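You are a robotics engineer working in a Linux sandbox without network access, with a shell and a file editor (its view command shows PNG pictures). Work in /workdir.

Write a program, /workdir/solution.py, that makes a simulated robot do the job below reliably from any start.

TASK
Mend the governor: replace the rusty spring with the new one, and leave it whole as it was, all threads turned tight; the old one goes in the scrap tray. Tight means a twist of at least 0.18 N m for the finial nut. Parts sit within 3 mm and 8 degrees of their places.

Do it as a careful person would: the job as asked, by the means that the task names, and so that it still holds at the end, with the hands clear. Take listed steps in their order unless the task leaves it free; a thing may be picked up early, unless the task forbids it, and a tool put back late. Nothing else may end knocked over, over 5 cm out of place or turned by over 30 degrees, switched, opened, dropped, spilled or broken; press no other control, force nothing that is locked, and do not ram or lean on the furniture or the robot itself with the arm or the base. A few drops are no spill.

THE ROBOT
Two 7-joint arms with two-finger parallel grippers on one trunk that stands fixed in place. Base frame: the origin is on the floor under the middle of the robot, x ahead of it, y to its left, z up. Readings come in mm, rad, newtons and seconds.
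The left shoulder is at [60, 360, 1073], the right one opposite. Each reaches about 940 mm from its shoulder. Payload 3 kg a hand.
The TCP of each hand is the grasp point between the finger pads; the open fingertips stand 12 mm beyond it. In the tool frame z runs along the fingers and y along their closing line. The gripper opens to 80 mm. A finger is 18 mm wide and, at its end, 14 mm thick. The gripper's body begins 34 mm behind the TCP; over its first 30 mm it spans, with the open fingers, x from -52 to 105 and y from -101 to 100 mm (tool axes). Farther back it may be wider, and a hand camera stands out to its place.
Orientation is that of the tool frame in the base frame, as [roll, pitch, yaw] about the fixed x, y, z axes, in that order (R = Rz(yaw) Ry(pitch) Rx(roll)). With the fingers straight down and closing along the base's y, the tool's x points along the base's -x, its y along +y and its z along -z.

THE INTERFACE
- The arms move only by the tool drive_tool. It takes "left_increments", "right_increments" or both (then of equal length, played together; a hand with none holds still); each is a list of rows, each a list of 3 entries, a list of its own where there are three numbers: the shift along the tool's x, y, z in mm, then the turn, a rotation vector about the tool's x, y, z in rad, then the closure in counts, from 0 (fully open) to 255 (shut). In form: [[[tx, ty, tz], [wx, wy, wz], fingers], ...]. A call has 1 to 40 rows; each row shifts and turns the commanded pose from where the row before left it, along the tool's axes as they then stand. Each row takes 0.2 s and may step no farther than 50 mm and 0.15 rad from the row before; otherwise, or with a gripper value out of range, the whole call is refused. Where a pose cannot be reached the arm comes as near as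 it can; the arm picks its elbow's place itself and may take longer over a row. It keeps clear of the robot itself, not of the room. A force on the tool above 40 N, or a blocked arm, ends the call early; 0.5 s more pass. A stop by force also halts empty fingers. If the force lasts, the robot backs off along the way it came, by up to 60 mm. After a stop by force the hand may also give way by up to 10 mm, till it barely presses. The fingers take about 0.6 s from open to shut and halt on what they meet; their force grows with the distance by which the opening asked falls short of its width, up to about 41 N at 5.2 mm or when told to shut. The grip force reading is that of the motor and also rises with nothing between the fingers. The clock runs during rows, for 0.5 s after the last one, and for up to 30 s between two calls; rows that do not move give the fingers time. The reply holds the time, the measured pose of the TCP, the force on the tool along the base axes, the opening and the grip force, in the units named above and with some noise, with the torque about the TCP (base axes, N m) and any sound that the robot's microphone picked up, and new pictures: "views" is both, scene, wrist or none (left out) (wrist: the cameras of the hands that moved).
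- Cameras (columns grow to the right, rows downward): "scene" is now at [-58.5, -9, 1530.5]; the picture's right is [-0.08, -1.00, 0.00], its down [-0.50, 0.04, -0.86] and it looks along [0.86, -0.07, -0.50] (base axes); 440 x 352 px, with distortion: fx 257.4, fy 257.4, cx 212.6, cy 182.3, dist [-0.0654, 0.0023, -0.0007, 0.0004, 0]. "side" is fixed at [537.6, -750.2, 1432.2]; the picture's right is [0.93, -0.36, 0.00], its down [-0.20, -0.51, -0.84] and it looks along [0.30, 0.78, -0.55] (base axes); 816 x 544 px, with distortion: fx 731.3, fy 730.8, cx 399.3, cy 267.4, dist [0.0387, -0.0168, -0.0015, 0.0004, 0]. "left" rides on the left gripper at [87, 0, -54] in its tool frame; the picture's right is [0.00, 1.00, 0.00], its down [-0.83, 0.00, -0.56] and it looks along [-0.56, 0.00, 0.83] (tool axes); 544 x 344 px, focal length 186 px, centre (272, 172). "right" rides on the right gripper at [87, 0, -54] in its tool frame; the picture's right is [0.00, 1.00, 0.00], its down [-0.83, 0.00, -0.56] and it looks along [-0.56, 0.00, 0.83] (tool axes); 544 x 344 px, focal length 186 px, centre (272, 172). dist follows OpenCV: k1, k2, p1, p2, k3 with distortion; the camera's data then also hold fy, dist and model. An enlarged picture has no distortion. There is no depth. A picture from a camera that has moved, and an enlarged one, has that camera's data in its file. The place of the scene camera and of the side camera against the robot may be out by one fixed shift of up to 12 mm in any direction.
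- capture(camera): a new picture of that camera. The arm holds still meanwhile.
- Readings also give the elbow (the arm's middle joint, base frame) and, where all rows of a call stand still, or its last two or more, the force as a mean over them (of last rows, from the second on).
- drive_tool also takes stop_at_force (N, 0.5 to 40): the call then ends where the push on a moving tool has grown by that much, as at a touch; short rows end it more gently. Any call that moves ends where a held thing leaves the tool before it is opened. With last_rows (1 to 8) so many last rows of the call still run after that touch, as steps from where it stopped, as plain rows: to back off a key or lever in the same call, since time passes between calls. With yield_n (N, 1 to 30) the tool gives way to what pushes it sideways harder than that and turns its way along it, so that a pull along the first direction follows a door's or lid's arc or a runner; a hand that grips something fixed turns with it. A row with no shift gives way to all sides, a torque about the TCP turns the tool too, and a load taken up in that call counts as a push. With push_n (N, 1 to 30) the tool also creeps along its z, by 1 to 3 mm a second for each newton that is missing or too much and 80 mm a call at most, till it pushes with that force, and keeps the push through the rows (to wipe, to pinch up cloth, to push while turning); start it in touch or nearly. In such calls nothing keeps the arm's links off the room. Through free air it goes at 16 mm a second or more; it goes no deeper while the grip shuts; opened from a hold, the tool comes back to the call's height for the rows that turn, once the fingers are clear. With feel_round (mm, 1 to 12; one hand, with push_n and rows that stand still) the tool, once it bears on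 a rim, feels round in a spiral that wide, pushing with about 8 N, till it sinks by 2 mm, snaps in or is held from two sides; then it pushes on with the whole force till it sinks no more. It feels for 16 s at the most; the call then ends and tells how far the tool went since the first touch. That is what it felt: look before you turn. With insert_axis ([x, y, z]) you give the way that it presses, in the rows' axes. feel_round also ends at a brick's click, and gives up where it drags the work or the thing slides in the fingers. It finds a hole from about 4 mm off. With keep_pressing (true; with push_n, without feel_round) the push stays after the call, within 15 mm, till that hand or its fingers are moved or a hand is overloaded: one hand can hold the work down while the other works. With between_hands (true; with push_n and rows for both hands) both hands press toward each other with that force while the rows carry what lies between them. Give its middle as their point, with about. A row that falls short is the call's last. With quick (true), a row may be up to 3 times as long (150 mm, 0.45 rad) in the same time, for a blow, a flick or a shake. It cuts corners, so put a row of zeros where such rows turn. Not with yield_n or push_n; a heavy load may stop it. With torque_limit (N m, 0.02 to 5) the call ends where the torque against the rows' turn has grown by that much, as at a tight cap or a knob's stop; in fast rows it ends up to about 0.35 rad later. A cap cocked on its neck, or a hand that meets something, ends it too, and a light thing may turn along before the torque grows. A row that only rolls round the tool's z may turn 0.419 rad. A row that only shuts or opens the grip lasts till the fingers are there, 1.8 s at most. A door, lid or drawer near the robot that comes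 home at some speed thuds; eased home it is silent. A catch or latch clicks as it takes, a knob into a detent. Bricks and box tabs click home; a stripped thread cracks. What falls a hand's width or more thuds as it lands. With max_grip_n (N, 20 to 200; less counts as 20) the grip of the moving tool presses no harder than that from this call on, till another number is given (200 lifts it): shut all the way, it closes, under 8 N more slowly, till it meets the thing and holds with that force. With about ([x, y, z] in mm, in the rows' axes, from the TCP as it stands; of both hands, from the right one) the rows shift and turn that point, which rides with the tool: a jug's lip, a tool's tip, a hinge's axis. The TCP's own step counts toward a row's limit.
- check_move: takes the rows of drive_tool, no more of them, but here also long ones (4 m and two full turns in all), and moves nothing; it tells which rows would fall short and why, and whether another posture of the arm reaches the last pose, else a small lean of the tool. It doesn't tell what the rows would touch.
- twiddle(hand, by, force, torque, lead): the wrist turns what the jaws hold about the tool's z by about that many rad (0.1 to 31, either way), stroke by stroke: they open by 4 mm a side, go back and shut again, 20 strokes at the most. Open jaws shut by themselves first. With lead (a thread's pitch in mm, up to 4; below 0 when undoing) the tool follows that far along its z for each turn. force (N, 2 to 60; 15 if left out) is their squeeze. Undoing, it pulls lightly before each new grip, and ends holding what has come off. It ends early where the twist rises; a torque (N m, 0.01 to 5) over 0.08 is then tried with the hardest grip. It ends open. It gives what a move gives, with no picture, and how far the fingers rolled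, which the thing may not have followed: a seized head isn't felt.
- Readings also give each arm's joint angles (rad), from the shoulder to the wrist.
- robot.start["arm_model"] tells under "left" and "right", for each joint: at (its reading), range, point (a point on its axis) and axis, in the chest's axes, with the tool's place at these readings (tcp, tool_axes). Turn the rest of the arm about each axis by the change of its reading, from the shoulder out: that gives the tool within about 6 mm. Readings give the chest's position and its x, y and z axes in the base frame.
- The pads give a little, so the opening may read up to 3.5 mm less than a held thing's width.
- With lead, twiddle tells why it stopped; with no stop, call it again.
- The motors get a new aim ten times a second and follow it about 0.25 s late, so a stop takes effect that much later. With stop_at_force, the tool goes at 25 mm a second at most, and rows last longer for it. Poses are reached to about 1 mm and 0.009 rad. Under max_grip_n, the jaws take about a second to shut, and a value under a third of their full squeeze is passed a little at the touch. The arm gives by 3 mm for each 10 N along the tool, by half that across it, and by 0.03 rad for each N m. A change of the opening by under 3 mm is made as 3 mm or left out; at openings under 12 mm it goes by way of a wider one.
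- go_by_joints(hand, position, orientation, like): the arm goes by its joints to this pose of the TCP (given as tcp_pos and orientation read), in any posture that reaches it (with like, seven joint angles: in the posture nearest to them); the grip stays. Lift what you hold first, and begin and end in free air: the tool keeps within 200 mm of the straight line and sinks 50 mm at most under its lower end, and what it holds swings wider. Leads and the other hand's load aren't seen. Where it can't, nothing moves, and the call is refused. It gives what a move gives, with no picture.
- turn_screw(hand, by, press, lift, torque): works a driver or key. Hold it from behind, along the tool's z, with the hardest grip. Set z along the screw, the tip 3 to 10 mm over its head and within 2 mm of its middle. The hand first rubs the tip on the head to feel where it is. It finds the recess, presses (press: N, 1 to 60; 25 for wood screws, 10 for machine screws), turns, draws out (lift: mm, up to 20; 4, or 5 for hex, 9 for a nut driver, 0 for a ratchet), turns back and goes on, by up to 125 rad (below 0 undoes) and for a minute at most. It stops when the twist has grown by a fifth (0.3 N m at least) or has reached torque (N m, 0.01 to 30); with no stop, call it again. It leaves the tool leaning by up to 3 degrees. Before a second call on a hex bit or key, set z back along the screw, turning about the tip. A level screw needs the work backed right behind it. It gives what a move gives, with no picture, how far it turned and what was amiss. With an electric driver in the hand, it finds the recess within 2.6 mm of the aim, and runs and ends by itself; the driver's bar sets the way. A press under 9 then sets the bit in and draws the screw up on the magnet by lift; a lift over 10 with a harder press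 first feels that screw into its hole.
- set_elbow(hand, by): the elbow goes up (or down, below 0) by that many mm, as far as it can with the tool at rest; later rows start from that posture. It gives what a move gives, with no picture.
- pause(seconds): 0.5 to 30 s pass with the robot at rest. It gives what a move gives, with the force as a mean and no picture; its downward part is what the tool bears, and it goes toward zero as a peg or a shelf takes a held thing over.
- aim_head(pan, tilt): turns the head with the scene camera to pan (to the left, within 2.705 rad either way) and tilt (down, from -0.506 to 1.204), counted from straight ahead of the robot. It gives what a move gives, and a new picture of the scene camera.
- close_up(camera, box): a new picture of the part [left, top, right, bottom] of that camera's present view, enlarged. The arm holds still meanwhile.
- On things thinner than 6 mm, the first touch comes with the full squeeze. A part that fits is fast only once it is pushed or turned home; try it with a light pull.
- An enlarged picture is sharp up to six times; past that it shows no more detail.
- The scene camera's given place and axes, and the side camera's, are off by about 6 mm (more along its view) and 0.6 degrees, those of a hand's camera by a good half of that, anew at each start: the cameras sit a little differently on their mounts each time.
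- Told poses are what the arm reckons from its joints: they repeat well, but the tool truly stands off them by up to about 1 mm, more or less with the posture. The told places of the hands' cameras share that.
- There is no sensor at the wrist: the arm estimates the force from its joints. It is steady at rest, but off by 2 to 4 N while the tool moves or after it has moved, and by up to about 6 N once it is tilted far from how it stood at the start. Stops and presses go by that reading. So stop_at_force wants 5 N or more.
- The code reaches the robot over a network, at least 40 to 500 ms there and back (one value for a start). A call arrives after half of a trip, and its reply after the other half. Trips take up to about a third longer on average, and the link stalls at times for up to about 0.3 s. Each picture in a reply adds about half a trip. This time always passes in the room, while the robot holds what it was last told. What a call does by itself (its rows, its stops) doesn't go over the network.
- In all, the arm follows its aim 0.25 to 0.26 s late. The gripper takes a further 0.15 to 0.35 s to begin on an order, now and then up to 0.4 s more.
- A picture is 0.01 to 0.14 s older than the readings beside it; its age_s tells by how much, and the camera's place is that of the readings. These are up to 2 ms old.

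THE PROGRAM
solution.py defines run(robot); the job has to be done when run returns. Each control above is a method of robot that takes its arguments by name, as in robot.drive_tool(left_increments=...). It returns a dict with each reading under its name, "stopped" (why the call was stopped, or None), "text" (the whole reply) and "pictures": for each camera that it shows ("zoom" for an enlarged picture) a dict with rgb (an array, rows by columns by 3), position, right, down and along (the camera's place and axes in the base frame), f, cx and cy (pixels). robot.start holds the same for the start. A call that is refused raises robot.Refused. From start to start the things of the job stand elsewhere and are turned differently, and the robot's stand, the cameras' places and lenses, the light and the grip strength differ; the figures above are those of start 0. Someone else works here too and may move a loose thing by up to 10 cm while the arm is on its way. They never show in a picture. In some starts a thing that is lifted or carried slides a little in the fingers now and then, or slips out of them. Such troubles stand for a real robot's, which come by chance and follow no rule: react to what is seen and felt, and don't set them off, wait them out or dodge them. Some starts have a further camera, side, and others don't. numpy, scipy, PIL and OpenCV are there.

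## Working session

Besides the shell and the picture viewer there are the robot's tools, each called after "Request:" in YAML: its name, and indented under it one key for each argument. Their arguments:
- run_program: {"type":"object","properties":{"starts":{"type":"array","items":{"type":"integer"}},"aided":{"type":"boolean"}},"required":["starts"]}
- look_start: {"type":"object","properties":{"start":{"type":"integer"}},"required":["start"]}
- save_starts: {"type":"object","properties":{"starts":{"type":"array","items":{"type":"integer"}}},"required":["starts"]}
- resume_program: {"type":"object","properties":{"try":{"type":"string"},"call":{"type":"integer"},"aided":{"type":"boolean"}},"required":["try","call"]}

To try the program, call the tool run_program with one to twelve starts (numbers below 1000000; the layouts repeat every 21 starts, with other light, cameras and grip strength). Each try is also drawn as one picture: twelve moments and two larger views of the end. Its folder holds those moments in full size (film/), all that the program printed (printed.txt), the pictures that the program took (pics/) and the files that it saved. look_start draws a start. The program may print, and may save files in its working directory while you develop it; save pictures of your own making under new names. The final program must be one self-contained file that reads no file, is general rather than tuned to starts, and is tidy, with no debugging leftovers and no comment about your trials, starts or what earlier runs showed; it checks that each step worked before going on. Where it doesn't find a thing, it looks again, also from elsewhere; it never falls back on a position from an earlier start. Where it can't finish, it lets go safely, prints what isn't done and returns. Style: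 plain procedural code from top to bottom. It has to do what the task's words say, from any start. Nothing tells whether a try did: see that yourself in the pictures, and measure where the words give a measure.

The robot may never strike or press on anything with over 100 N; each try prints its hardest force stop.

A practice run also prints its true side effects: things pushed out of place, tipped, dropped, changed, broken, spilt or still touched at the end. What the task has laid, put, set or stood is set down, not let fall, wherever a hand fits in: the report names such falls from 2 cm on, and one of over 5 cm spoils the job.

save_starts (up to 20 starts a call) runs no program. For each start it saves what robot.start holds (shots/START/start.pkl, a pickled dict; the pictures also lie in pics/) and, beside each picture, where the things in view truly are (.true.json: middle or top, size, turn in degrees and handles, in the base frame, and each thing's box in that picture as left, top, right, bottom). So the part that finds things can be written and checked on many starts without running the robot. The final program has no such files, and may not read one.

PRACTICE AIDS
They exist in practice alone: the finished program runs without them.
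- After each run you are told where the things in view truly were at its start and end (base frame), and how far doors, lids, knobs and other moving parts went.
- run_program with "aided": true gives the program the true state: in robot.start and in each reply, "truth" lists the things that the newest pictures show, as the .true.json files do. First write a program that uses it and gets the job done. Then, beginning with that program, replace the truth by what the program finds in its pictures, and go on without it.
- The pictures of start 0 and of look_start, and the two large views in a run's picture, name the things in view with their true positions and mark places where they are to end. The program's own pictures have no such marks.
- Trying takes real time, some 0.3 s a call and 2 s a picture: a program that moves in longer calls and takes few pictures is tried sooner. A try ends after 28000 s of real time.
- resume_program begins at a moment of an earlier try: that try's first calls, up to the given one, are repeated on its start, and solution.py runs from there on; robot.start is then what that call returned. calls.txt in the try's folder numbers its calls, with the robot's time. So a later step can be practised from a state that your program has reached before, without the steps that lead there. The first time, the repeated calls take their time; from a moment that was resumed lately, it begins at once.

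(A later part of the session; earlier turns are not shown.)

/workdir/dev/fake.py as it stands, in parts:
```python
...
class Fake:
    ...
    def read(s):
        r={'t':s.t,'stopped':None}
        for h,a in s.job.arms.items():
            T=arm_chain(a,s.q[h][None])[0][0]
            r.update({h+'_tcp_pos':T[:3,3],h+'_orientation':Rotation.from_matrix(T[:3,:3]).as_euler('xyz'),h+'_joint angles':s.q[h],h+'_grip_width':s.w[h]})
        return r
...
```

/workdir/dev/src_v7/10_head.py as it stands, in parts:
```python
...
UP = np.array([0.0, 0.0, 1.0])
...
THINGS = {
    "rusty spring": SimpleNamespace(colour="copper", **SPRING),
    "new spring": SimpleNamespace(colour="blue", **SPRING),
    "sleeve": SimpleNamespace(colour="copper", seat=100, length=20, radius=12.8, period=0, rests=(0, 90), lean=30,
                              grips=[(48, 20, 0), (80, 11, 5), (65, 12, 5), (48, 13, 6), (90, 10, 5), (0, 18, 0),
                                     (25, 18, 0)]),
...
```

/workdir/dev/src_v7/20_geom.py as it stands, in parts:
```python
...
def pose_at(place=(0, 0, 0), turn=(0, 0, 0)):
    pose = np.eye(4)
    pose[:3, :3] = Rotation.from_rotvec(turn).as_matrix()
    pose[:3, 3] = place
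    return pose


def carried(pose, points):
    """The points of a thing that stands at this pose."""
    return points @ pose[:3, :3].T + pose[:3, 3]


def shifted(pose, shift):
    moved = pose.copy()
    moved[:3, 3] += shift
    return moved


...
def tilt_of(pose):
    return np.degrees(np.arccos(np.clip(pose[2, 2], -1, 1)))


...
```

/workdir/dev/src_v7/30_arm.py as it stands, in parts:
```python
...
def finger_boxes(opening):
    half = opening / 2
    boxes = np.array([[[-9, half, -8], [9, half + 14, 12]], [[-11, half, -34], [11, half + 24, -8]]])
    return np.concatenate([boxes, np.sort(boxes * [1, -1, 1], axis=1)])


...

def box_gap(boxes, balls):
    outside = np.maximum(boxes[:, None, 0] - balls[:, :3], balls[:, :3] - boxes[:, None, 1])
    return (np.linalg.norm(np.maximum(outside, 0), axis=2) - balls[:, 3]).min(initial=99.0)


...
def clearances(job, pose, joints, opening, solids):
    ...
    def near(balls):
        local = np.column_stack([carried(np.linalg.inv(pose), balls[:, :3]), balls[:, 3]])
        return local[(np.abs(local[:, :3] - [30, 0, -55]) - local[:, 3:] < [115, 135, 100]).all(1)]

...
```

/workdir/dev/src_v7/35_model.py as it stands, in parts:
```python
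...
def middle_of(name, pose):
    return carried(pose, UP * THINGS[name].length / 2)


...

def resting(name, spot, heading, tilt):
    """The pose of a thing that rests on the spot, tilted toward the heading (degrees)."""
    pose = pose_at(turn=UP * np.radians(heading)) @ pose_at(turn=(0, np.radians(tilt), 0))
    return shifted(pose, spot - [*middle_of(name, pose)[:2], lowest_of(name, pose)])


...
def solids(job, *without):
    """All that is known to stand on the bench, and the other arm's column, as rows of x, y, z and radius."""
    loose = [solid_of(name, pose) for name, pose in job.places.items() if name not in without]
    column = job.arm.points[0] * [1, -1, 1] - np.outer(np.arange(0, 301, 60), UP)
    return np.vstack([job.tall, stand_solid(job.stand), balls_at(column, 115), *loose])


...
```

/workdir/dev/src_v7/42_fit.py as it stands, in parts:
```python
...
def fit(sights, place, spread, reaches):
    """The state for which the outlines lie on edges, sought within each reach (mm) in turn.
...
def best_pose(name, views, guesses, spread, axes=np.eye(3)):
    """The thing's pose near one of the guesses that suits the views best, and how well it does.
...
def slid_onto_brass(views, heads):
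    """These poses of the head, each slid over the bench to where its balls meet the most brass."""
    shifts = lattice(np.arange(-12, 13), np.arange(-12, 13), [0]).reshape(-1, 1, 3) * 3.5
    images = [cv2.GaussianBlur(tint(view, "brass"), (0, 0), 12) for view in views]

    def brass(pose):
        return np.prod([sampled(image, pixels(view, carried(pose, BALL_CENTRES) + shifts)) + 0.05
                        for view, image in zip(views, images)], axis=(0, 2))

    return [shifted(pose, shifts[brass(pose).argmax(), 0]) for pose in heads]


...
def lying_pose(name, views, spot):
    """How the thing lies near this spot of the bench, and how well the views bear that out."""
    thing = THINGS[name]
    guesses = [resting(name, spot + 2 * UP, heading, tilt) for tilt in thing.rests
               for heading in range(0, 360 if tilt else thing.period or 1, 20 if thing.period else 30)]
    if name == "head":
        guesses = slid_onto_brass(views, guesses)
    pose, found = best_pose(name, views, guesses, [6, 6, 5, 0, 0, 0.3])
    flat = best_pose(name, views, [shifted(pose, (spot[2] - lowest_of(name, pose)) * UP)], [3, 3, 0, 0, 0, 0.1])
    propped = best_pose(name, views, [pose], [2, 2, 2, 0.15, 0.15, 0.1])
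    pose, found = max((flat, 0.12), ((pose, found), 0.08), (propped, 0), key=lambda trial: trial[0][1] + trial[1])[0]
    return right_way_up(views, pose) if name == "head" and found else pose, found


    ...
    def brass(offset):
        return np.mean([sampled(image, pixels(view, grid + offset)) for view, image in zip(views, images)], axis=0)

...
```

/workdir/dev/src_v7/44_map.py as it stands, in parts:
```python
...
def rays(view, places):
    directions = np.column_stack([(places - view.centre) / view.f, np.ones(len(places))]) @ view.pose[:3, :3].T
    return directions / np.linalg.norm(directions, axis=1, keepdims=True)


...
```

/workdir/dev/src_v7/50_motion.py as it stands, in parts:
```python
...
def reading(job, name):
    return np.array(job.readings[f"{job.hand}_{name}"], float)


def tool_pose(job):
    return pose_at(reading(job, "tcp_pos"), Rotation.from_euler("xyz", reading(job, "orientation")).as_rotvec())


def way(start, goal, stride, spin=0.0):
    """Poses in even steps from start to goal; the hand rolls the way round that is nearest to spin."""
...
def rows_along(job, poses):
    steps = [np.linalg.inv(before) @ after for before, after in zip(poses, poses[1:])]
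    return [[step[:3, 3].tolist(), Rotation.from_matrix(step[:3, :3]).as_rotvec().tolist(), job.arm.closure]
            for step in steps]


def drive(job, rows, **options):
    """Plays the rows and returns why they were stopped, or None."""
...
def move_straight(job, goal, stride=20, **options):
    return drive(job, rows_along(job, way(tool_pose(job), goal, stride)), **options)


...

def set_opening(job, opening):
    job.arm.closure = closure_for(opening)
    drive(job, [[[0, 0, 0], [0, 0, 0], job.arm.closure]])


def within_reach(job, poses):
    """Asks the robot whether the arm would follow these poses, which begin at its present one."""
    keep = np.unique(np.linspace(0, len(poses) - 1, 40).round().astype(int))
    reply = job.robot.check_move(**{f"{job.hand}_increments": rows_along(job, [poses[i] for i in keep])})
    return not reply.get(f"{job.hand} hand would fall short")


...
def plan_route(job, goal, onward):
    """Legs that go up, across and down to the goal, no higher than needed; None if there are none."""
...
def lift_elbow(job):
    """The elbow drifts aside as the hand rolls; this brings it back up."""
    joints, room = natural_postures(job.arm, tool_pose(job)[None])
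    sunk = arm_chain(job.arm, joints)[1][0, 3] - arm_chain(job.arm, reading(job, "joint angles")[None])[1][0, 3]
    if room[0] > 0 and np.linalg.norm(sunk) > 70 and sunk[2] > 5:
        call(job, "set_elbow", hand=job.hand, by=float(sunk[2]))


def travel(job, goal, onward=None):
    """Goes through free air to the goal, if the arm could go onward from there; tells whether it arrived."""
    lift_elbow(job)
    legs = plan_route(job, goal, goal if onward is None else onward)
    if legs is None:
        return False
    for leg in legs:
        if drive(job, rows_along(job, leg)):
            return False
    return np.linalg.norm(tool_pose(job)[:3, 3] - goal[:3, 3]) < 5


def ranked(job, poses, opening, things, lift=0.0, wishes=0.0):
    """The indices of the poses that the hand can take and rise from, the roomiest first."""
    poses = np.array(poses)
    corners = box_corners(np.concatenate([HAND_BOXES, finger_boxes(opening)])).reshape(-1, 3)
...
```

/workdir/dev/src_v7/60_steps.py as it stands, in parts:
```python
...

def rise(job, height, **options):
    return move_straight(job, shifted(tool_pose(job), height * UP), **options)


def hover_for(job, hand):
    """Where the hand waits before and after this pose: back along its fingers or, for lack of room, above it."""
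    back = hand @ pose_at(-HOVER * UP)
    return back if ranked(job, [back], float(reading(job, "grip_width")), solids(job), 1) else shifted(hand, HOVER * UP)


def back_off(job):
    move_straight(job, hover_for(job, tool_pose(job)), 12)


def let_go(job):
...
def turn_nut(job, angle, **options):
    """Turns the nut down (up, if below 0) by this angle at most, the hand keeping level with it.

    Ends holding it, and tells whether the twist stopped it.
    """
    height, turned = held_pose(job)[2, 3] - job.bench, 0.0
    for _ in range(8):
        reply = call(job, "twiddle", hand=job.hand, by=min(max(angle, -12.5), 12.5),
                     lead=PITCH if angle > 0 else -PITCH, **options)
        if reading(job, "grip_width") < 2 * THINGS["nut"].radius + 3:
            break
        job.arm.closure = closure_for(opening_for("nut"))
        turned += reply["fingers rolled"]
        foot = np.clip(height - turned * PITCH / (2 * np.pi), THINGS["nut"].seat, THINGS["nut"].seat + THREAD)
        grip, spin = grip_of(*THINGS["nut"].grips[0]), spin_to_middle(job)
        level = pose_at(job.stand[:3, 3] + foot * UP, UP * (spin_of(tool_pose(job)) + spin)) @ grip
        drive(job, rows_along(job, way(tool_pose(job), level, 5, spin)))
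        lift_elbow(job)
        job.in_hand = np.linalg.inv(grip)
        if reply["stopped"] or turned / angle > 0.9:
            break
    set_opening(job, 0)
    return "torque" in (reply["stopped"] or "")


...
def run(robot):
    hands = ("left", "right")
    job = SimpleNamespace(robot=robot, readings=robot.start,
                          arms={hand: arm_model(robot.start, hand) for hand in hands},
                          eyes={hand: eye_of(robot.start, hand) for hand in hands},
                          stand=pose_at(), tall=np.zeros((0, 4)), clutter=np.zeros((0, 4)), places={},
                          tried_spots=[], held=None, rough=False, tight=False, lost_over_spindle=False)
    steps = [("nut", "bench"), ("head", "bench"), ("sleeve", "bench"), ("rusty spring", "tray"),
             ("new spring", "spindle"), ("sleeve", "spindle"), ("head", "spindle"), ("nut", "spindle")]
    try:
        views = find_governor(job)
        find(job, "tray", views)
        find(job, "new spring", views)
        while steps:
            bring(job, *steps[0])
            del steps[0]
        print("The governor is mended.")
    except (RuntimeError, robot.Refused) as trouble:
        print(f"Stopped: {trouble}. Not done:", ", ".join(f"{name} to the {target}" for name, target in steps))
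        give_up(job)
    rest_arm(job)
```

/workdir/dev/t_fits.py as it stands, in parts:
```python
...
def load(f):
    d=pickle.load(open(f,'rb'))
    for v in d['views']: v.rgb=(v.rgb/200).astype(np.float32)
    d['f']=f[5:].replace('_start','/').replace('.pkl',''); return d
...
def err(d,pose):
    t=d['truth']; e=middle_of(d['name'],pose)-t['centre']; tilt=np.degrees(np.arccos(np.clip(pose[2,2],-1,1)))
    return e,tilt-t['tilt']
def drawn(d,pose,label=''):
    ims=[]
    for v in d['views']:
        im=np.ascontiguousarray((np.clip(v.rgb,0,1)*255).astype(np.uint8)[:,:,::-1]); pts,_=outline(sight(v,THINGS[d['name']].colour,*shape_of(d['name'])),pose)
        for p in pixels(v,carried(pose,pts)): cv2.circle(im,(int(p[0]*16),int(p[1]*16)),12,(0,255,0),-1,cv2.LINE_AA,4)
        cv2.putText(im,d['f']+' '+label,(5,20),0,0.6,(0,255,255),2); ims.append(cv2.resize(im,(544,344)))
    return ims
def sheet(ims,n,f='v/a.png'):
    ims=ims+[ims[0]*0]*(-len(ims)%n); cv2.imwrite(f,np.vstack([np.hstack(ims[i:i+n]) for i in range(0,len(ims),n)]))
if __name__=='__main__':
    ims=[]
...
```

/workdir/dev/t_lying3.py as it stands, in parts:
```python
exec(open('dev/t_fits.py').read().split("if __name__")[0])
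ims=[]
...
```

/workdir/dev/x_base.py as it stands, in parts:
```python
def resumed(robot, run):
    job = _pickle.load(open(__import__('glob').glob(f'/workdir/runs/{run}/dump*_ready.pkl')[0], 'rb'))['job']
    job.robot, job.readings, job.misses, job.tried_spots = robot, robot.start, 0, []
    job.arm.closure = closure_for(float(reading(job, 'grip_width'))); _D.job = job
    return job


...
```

View /workdir/v/a.png

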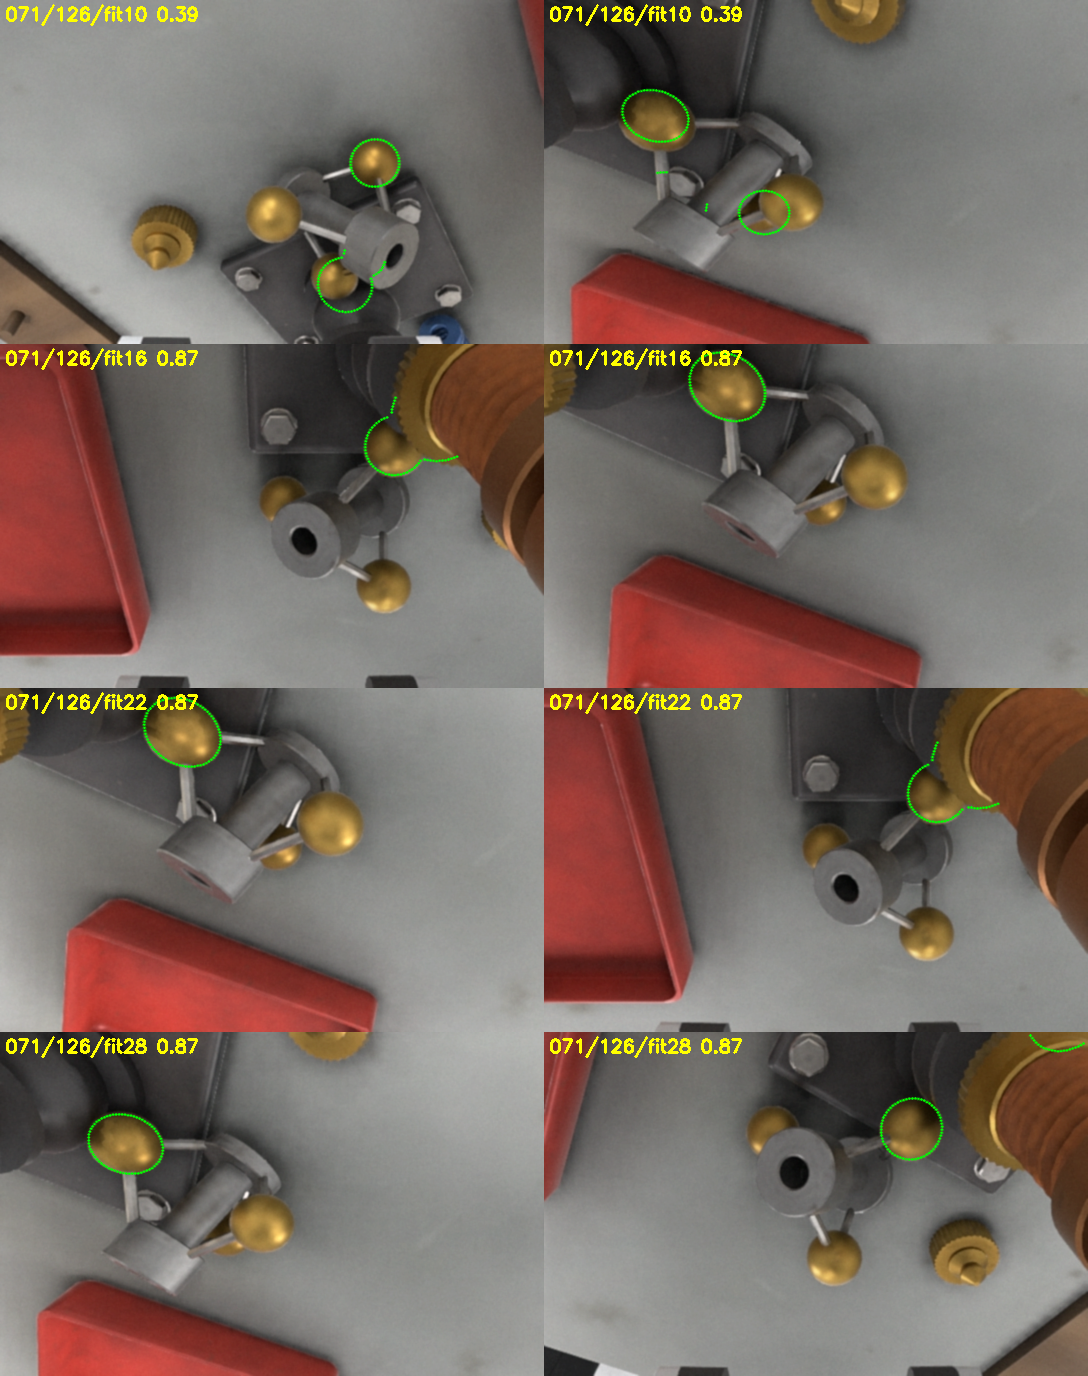

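```bash
cd /workdir; cat dev/src/40_vision.py; cat > dev/t_headset.py <<'EOF'
exec(open('dev/t_fits.py').read().split("if __name__")[0])
keep=[]
for f in sorted(glob.glob('runs/0[3-7]*/log.txt')):
    import re
    for m in re.finditer(r'fit(\d+) head found', open(f).read()):
        p=f.replace('log.txt',f'fit{int(m.group(1)):02d}.pkl')
        try: d=pickle.load(open(p,'rb'))
        except Exception: continue
        if len(d['spread'])==6 and d['spread'][0]==6 and d['truth'] and 'centre' in d['truth'] and len(d['views']):
            keep.append(p); print(p,len(d['views']),d['truth']['centre'],d['truth']['tilt'],(middle_of('head',d['pose'])-d['truth']['centre']).round(), round(tilt_of(d['pose'])))
pickle.dump(keep,open('v/headset.pkl','wb'))
EOF
python dev/t_headset.py
```

```text
# ---------------------------------------------------------------- pictures

def colour_cast(rgb):
    """Bench, floor and walls are grey, so the commonest colour is the camera's own cast."""
    colours = rgb.reshape(-1, 3) + 1.0
    return np.median(colours / colours.mean(1, keepdims=True), axis=0)


def view_of(picture, cast=None, mount=np.eye(4)):
    """A picture with its camera's pose, which mount corrects, and its colours made neutral."""
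    pose = pose_at(picture["position"])
    axes = np.column_stack([picture["right"], picture["down"], picture["along"]])
    pose[:3, :3] = Rotation.from_matrix(axes).as_matrix()
    cast = colour_cast(picture["rgb"]) if cast is None else cast
    rgb = cv2.GaussianBlur((picture["rgb"] / cast / 255).astype(np.float32), (0, 0), 0.6)
    return SimpleNamespace(told=pose, pose=pose @ mount, rgb=rgb, cast=cast, covers=[], f=picture["f"],
                           centre=np.array([picture["cx"], picture["cy"]]), dist=picture.get("dist", (0, 0)))


def pixels(view, points):
    local = (points - view.pose[:3, 3]) @ view.pose[:3, :3]
    flat = local[..., :2] / np.maximum(local[..., 2:], 1.0)
    square = np.minimum((flat ** 2).sum(-1, keepdims=True), 2.0)
    return flat * (1 + view.dist[0] * square + view.dist[1] * square ** 2) * view.f + view.centre


def sampled(image, places, outside=0.0):
    flat = places.reshape(-1, 2)
    values = ndimage.map_coordinates(image, [flat[:, 1], flat[:, 0]], order=1, cval=outside)
    return values.reshape(places.shape[:-1])


def tint(view, colour):
    """How much each pixel is of this colour, from 0 to 1."""
    hsv = cv2.cvtColor(view.rgb + 0.02, cv2.COLOR_RGB2HSV)
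    low, high = HUES[colour]
    off = np.abs(wrapped(hsv[..., 0] - (low + high) / 2, 360)) - (high - low) / 2
    return np.clip(1 - off / 6, 0, 1) * np.clip((hsv[..., 1] - 0.15) / 0.35, 0, 1)


def spot_governor(views):
    """The foot of the likeliest brass and copper column on a dark pedestal, and how likely it is."""
    step = 7
    grid = lattice(np.arange(250, 1000, step), np.arange(-550, 550, step), np.arange(650, 1060, step))
    feet = grid[:, :, :-30]

    def layer(volume, bottom, top):
        slices = [volume[:, :, k:k + feet.shape[2]] for k in range(bottom // step, top // step + 1)]
        return np.maximum(np.mean(slices, axis=0), 0)

    def blurred(image, sigma):
        return cv2.GaussianBlur(image, (0, 0), sigma)

    total = 0
    for view in views:
        warm, grey, places = tint(view, "warm"), view.rgb.mean(2) + 0.01, pixels(view, grid)
        column = sampled(blurred(warm, 1) - blurred(warm, 10), places)
        dark = sampled(np.clip(1 - blurred(grey, 1) / blurred(grey, 15), -0.3, 0.5) * (1 - warm), places)
        score = np.cbrt(layer(dark, 0, 42) * layer(column, 70, 119) * layer(column, 175, 189))
        total = total + ndimage.uniform_filter(ndimage.maximum_filter(score, 3), 3)
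    return feet[np.unravel_index(total.argmax(), total.shape)], total.max()
runs/042_start15/fit25.pkl 2 [581.0, 82.0, 766.0] 0 [-1.  5.  1.] 0
runs/042_start16/fit35.pkl 2 [650.0, 283.0, 758.0] 111 [-35. -67.   6.] 111
runs/042_start16/fit38.pkl 2 [650.0, 283.0, 758.0] 111 [ 2. -5.  1.] 111
runs/042_start21/fit09.pkl 2 [593.0, -151.0, 766.0] 111 [ 1.  0. -7.] 111
runs/045_start24/fit34.pkl 2 [529.0, -187.0, 766.0] 0 [ 2.  5. -0.] 0
runs/045_start25/fit28.pkl 2 [569.0, 37.0, 766.0] 0 [-4. -3. -1.] 0
runs/045_start29/fit25.pkl 2 [615.0, -19.0, 758.0] 111 [-2. -5.  2.] 111
runs/045_start29/fit29.pkl 2 [618.0, -20.0, 758.0] 112 [-2. -4.  1.] 111
runs/045_start29/fit33.pkl 2 [619.0, -20.0, 758.0] 112 [-2. -4.  2.] 111
runs/045_start29/fit37.pkl 2 [619.0, -20.0, 758.0] 112 [-2. -4.  2.] 111
runs/045_start29/fit41.pkl 2 [621.0, -19.0, 758.0] 112 [-2. -5.  2.] 111
runs/045_start29/fit45.pkl 2 [572.0, 36.0, 758.0] 112 [-3. -4.  2.] 111
runs/045_start29/fit51.pkl 2 [643.0, -6.0, 766.0] 0 [-2. -5.  1.] 0
runs/045_start29/fit55.pkl 2 [705.0, 37.0, 768.0] 119 [ 9. -6. -1.] 60
runs/045_start29/fit67.pkl 2 [815.0, -81.0, 766.0] 112 [-0. -0. -6.] 111
runs/045_start29/fit71.pkl 2 [646.0, 38.0, 766.0] 112 [ 1. -0. -7.] 111
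runs/045_start32/fit25.pkl 2 [562.0, -113.0, 766.0] 0 [-1.  6. -0.] 0
runs/048_start29/fit34.pkl 2 [531.0, 24.0, 769.0] 63 [-3. -0. -5.] 60
runs/054_start43/fit25.pkl 2 [441.0, -263.0, 766.0] 0 [1. 5. 0.] 0
runs/054_start47/fit29.pkl 2 [557.0, -50.0, 766.0] 0 [ 4.  5. -0.] 0
runs/054_start55/fit25.pkl 2 [366.0, -219.0, 766.0] 0 [1. 5. 1.] 0
runs/059_start68/fit77.pkl 2 [521.0, -25.0, 766.0] 0 [-2.  5.  0.] 0
runs/071_start126/fit10.pkl 2 [752.0, -140.0, 769.0] 37 [ 2.  1. -6.] 111
runs/071_start126/fit13.pkl 2 [752.0, -140.0, 769.0] 37 [ 47. -11.   4.] 0
runs/071_start126/fit16.pkl 2 [752.0, -140.0, 769.0] 37 [-3.  5.  3.] 0
runs/071_start126/fit19.pkl 2 [752.0, -140.0, 769.0] 37 [-1.  7.  3.] 0
runs/071_start126/fit22.pkl 2 [752.0, -140.0, 769.0] 37 [-3.  5.  4.] 0
runs/071_start126/fit25.pkl 2 [752.0, -140.0, 769.0] 37 [ 46. -11.   8.] 111
runs/071_start126/fit28.pkl 2 [752.0, -140.0, 769.0] 37 [-4.  5.  4.] 0
```

```bash
cd /workdir; python - <<'EOF'
import re
p='dev/src/42_fit.py'; s=open(p).read()
s=s.replace('''    """These poses of the head, each slid over the bench to where its balls meet the most brass."""''','''    """These poses of the head, each slid over the bench to where its balls meet the most brass; the best first."""''')
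s=s.replace('''    return [shifted(pose, shifts[brass(pose).argmax(), 0]) for pose in heads]
''','''    scores = np.array([brass(pose) for pose in heads])
    return [shifted(heads[i], shifts[scores[i].argmax(), 0]) for i in np.argsort(-scores.max(1))]
''')
s=s.replace('''    thing = THINGS[name]
    guesses = [resting(''','''    thing, tumbled = THINGS[name], []
    guesses = [resting(''')
s=s.replace('''        guesses = slid_onto_brass(views, guesses)
''','''        turns = product(range(0, 360, 20), range(15, 170, 15), range(0, 120, 30))
        tumbled = slid_onto_brass(views, [resting(name, spot + 2 * UP, *turn) for turn in turns])[:25]
        guesses = slid_onto_brass(views, guesses)
''')
s=s.replace("propped = best_pose(name, views, [pose], [2, 2, 2, 0.15, 0.15, 0.1])","propped = best_pose(name, views, [pose, *tumbled], [2, 2, 2, 0.15, 0.15, 0.1])")
open(p,'w').write(s)
p='dev/src/35_model.py'; s=open(p).read()
s=s.replace('''def resting(name, spot, heading, tilt):
    """The pose of a thing that rests on the spot, tilted toward the heading (degrees)."""
    pose = pose_at(turn=UP * np.radians(heading)) @ pose_at(turn=(0, np.radians(tilt), 0))
''','''def resting(name, spot, heading, tilt, roll=0):
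    """The pose of a thing that rests on the spot, rolled about its bore and tilted toward the heading (degrees)."""
    pose = pose_at(turn=Rotation.from_euler("ZYZ", [heading, tilt, roll], degrees=True).as_rotvec())
''')
open(p,'w').write(s)
EOF
cat > dev/t_lying2.py <<'EOF'
exec(open('dev/t_fits.py').read().split("if __name__")[0])
ims=[]
for f in pickle.load(open('v/headset.pkl','rb')):
    d=load(f)
    # spot: where the views' middles meet the plane 14 over the bench
    pts=[]
    for v in d['views']:
        r=rays(v,np.array([[v.rgb.shape[1]/2,v.rgb.shape[0]/2]]))[0]; o=v.pose[:3,3]; pts.append(o+r*(754-o[2])/r[2])
    spot=np.mean(pts,0); spot[2]=740
    t=time.time(); pose,found=lying_pose(d['name'],d['views'],spot); e,tl=err(d,pose)
    print(d['f'],'spot off',(spot-d['truth']['centre'])[:2].round(),f"true {d['truth']['tilt']} | {found:.2f} {e.round(0)} tilt {tilt_of(pose):.0f} {time.time()-t:.1f}s",flush=True)
    if found<0.8 or abs(tl)>4: ims+=drawn(d,pose,f'{found:.2f}')
sheet(ims[:24],4)
EOF
timeout 570 python dev/t_lying2.py
```

```text
042/15/fit25 spot off [  5. -20.] true 0 | 0.96 [-1.  5.  0.] tilt 0 1.4s
042/16/fit35 spot off [-24. -92.] true 111 | 0.42 [-28. -91.  22.] tilt 67 1.4s
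042/16/fit38 spot off [-9. 13.] true 111 | 0.95 [ 2. -5.  1.] tilt 111 1.4s
042/21/fit09 spot off [27.  5.] true 111 | 0.95 [ 1.  0. -7.] tilt 111 1.5s
045/24/fit34 spot off [-16.  24.] true 0 | 0.94 [2. 5. 0.] tilt 0 1.5s
045/25/fit28 spot off [20. 10.] true 0 | 0.97 [-4. -3.  0.] tilt 0 1.5s
045/29/fit25 spot off [-23. -16.] true 111 | 0.90 [-2. -5.  2.] tilt 111 1.5s
045/29/fit29 spot off [-23. -15.] true 112 | 0.92 [-2. -4.  1.] tilt 111 1.5s
045/29/fit33 spot off [-25. -15.] true 112 | 0.90 [-2. -4.  3.] tilt 111 1.5s
045/29/fit37 spot off [-25. -15.] true 112 | 0.92 [-2. -4.  3.] tilt 111 1.5s
045/29/fit41 spot off [-24. -14.] true 112 | 0.96 [-2. -5.  2.] tilt 111 1.5s
045/29/fit45 spot off [-22.  -5.] true 112 | 0.96 [-3. -4.  2.] tilt 111 1.5s
045/29/fit51 spot off [ 11. -30.] true 0 | 0.98 [-2. -5.  1.] tilt 0 1.5s
045/29/fit55 spot off [22.  7.] true 119 | 0.95 [ 1. -0. -6.] tilt 119 1.7s
045/29/fit67 spot off [  4. -24.] true 112 | 0.95 [-0. -1. -5.] tilt 111 1.7s
045/29/fit71 spot off [14. 20.] true 112 | 0.94 [ 1. -0. -7.] tilt 111 1.5s
045/32/fit25 spot off [ 13. -19.] true 0 | 0.95 [-1.  6.  0.] tilt 0 1.6s
048/29/fit34 spot off [-3. 18.] true 63 | 0.90 [-3. -0. -5.] tilt 60 1.5s
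054/43/fit25 spot off [-19.  23.] true 0 | 0.95 [1. 5. 0.] tilt 0 1.6s
054/47/fit29 spot off [-12. -13.] true 0 | 0.96 [4. 5. 0.] tilt 0 1.5s
054/55/fit25 spot off [-21.  20.] true 0 | 0.97 [1. 5. 0.] tilt 0 1.6s
059/68/fit77 spot off [  1. -21.] true 0 | 0.96 [-2.  5.  0.] tilt 0 1.6s
071/126/fit10 spot off [-29. -11.] true 37 | 0.82 [-5.  3. -0.] tilt 38 1.6s
071/126/fit13 spot off [ 20. -10.] true 37 | 0.91 [-5.  3.  0.] tilt 37 1.5s
071/126/fit16 spot off [-13.  27.] true 37 | 0.85 [-6.  4.  0.] tilt 37 1.6s
071/126/fit19 spot off [-25. -14.] true 37 | 0.95 [-5.  3.  0.] tilt 37 1.5s
071/126/fit22 spot off [-13.  26.] true 37 | 0.87 [-5.  3.  1.] tilt 37 1.6s
071/126/fit25 spot off [ 20. -14.] true 37 | 0.96 [-6.  3.  0.] tilt 37 1.6s
071/126/fit28 spot off [-25.  -3.] true 37 | 0.94 [-6.  4.  0.] tilt 38 1.6s
```

```bash
cd /workdir; cat > dev/t_tilts.py <<'EOF'
import glob,re,collections
c=collections.Counter()
for f in sorted(glob.glob('runs/0[3-7]*/log.txt')):
    seen=set()
    for m in re.finditer(r'fit(\d+) (nut|sleeve|new spring|rusty spring) found ([\d.]+) mid \[\s*([\d.-]+)\s+([\d.-]+)\s+([\d.-]+)\s*\] tilt ([\d.]+).*true tilt (\d+)', open(f).read()):
        if float(m.group(6))<775:
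            k=(m.group(2),int(m.group(8)))
            if k not in seen:
                seen.add(k); c[k]+=1
                if not (k[1]<4 or 86<k[1]<94 or 128<k[1]<135 or k[1]>176): print(f[5:-8],m.groups())
print(sorted(c.items()))
EOF
python dev/t_tilts.py
```

```text
[(('new spring', 0), 57), (('new spring', 89), 1), (('new spring', 90), 40), (('new spring', 91), 1), (('new spring', 180), 1), (('nut', 0), 92), (('nut', 90), 1), (('nut', 132), 2), (('rusty spring', 0), 89), (('sleeve', 0), 88), (('sleeve', 90), 1), (('sleeve', 180), 1)]
```

```bash
cd /workdir; python - <<'EOF'
p='dev/src/50_motion.py'; s=open(p).read()
s=s.replace('''    """Goes through free air to the goal, if the arm could go onward from there; tells whether it arrived."""
    lift_elbow(job)
    legs = plan_route(job, goal, goal if onward is None else onward)
    if legs is None:
        return False
    for leg in legs:
        if drive(job, rows_along(job, leg)):
            return False
''','''    """Goes through free air to the goal, if the arm could go onward from there; tells whether it arrived.

    After three knocks against something unseen it doesn't set out any more.
    """
    lift_elbow(job)
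    legs = plan_route(job, goal, goal if onward is None else onward)
    if legs is None or job.knocks >= 3:
        return False
    for leg in legs:
        stop = drive(job, rows_along(job, leg))
        if stop:
            job.knocks += "left the tool" not in stop
            return False
''')
s=s.replace('''def within_reach(job, poses):''','''def rise(job, height, **options):
    return move_straight(job, shifted(tool_pose(job), height * UP), **options)


def shape_hand(job, opening):
    """Sets the empty hand's opening, after rising till nothing stands in the fingers' way."""
    sweep = np.concatenate([finger_boxes(width) for width in np.linspace(reading(job, "grip_width"), opening, 5)])
    for _ in range(4):
        if box_gap(sweep, seen_from(tool_pose(job), solids(job))) < 2:
            rise(job, 25, stop_at_force=10)
    set_opening(job, opening)


def within_reach(job, poses):''')
open(p,'w').write(s)

p='dev/src/30_arm.py'; s=open(p).read()
s=s.replace('''def box_gap(boxes, balls):''','''def seen_from(pose, balls):
    """The balls, which are rows of x, y, z and radius, in the frame of this pose."""
    return np.column_stack([carried(np.linalg.inv(pose), balls[:, :3]), balls[:, 3]])


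def box_gap(boxes, balls):''')
s=s.replace('''        local = np.column_stack([carried(np.linalg.inv(pose), balls[:, :3]), balls[:, 3]])
        return local''','''        local = seen_from(pose, balls)
        return local''')
open(p,'w').write(s)

p='dev/src/60_steps.py'; s=open(p).read()
s=s.replace('''def rise(job, height, **options):
    return move_straight(job, shifted(tool_pose(job), height * UP), **options)


''','')
s=s.replace('''        set_opening(job, 0)
        for start, end, flick''','''        shape_hand(job, 0)
        for start, end, flick''')
s=s.replace('''            set_opening(job, opening)
            choices''','''            shape_hand(job, opening)
            choices''')
s=s.replace("tried_spots=[], held=None, rough=False, tight=False, lost_over_spindle=False)","tried_spots=[], held=None, rough=False, tight=False, lost_over_spindle=False, knocks=0)")
open(p,'w').write(s)
p='dev/x_base.py'; s=open(p).read()
s=s.replace("job.robot, job.readings, job.misses, job.tried_spots = robot, robot.start, 0, []","job.robot, job.readings, job.misses, job.tried_spots, job.knocks = robot, robot.start, 0, [], 0")
open(p,'w').write(s)
EOF
diff -r dev/src_v7 dev/src | grep -c '^[<>]'; dev/mk.sh; awk 'length>120' dev/src/*.py; grep -n "force" runs/045_start25/log.txt | grep limit | cut -c1-250
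```

```text
58
45: 360.4 #114        > drive_tool {} tcp [749.9  -5.9 858.2] w 25.4 F [ 2.3 -0.8 -2.8] | stops so far: 1, the hardest at 40 N stopped in row 1 (right hand): the force on the tool passed its limit at 40 N (the readings are from after the stop) 
```

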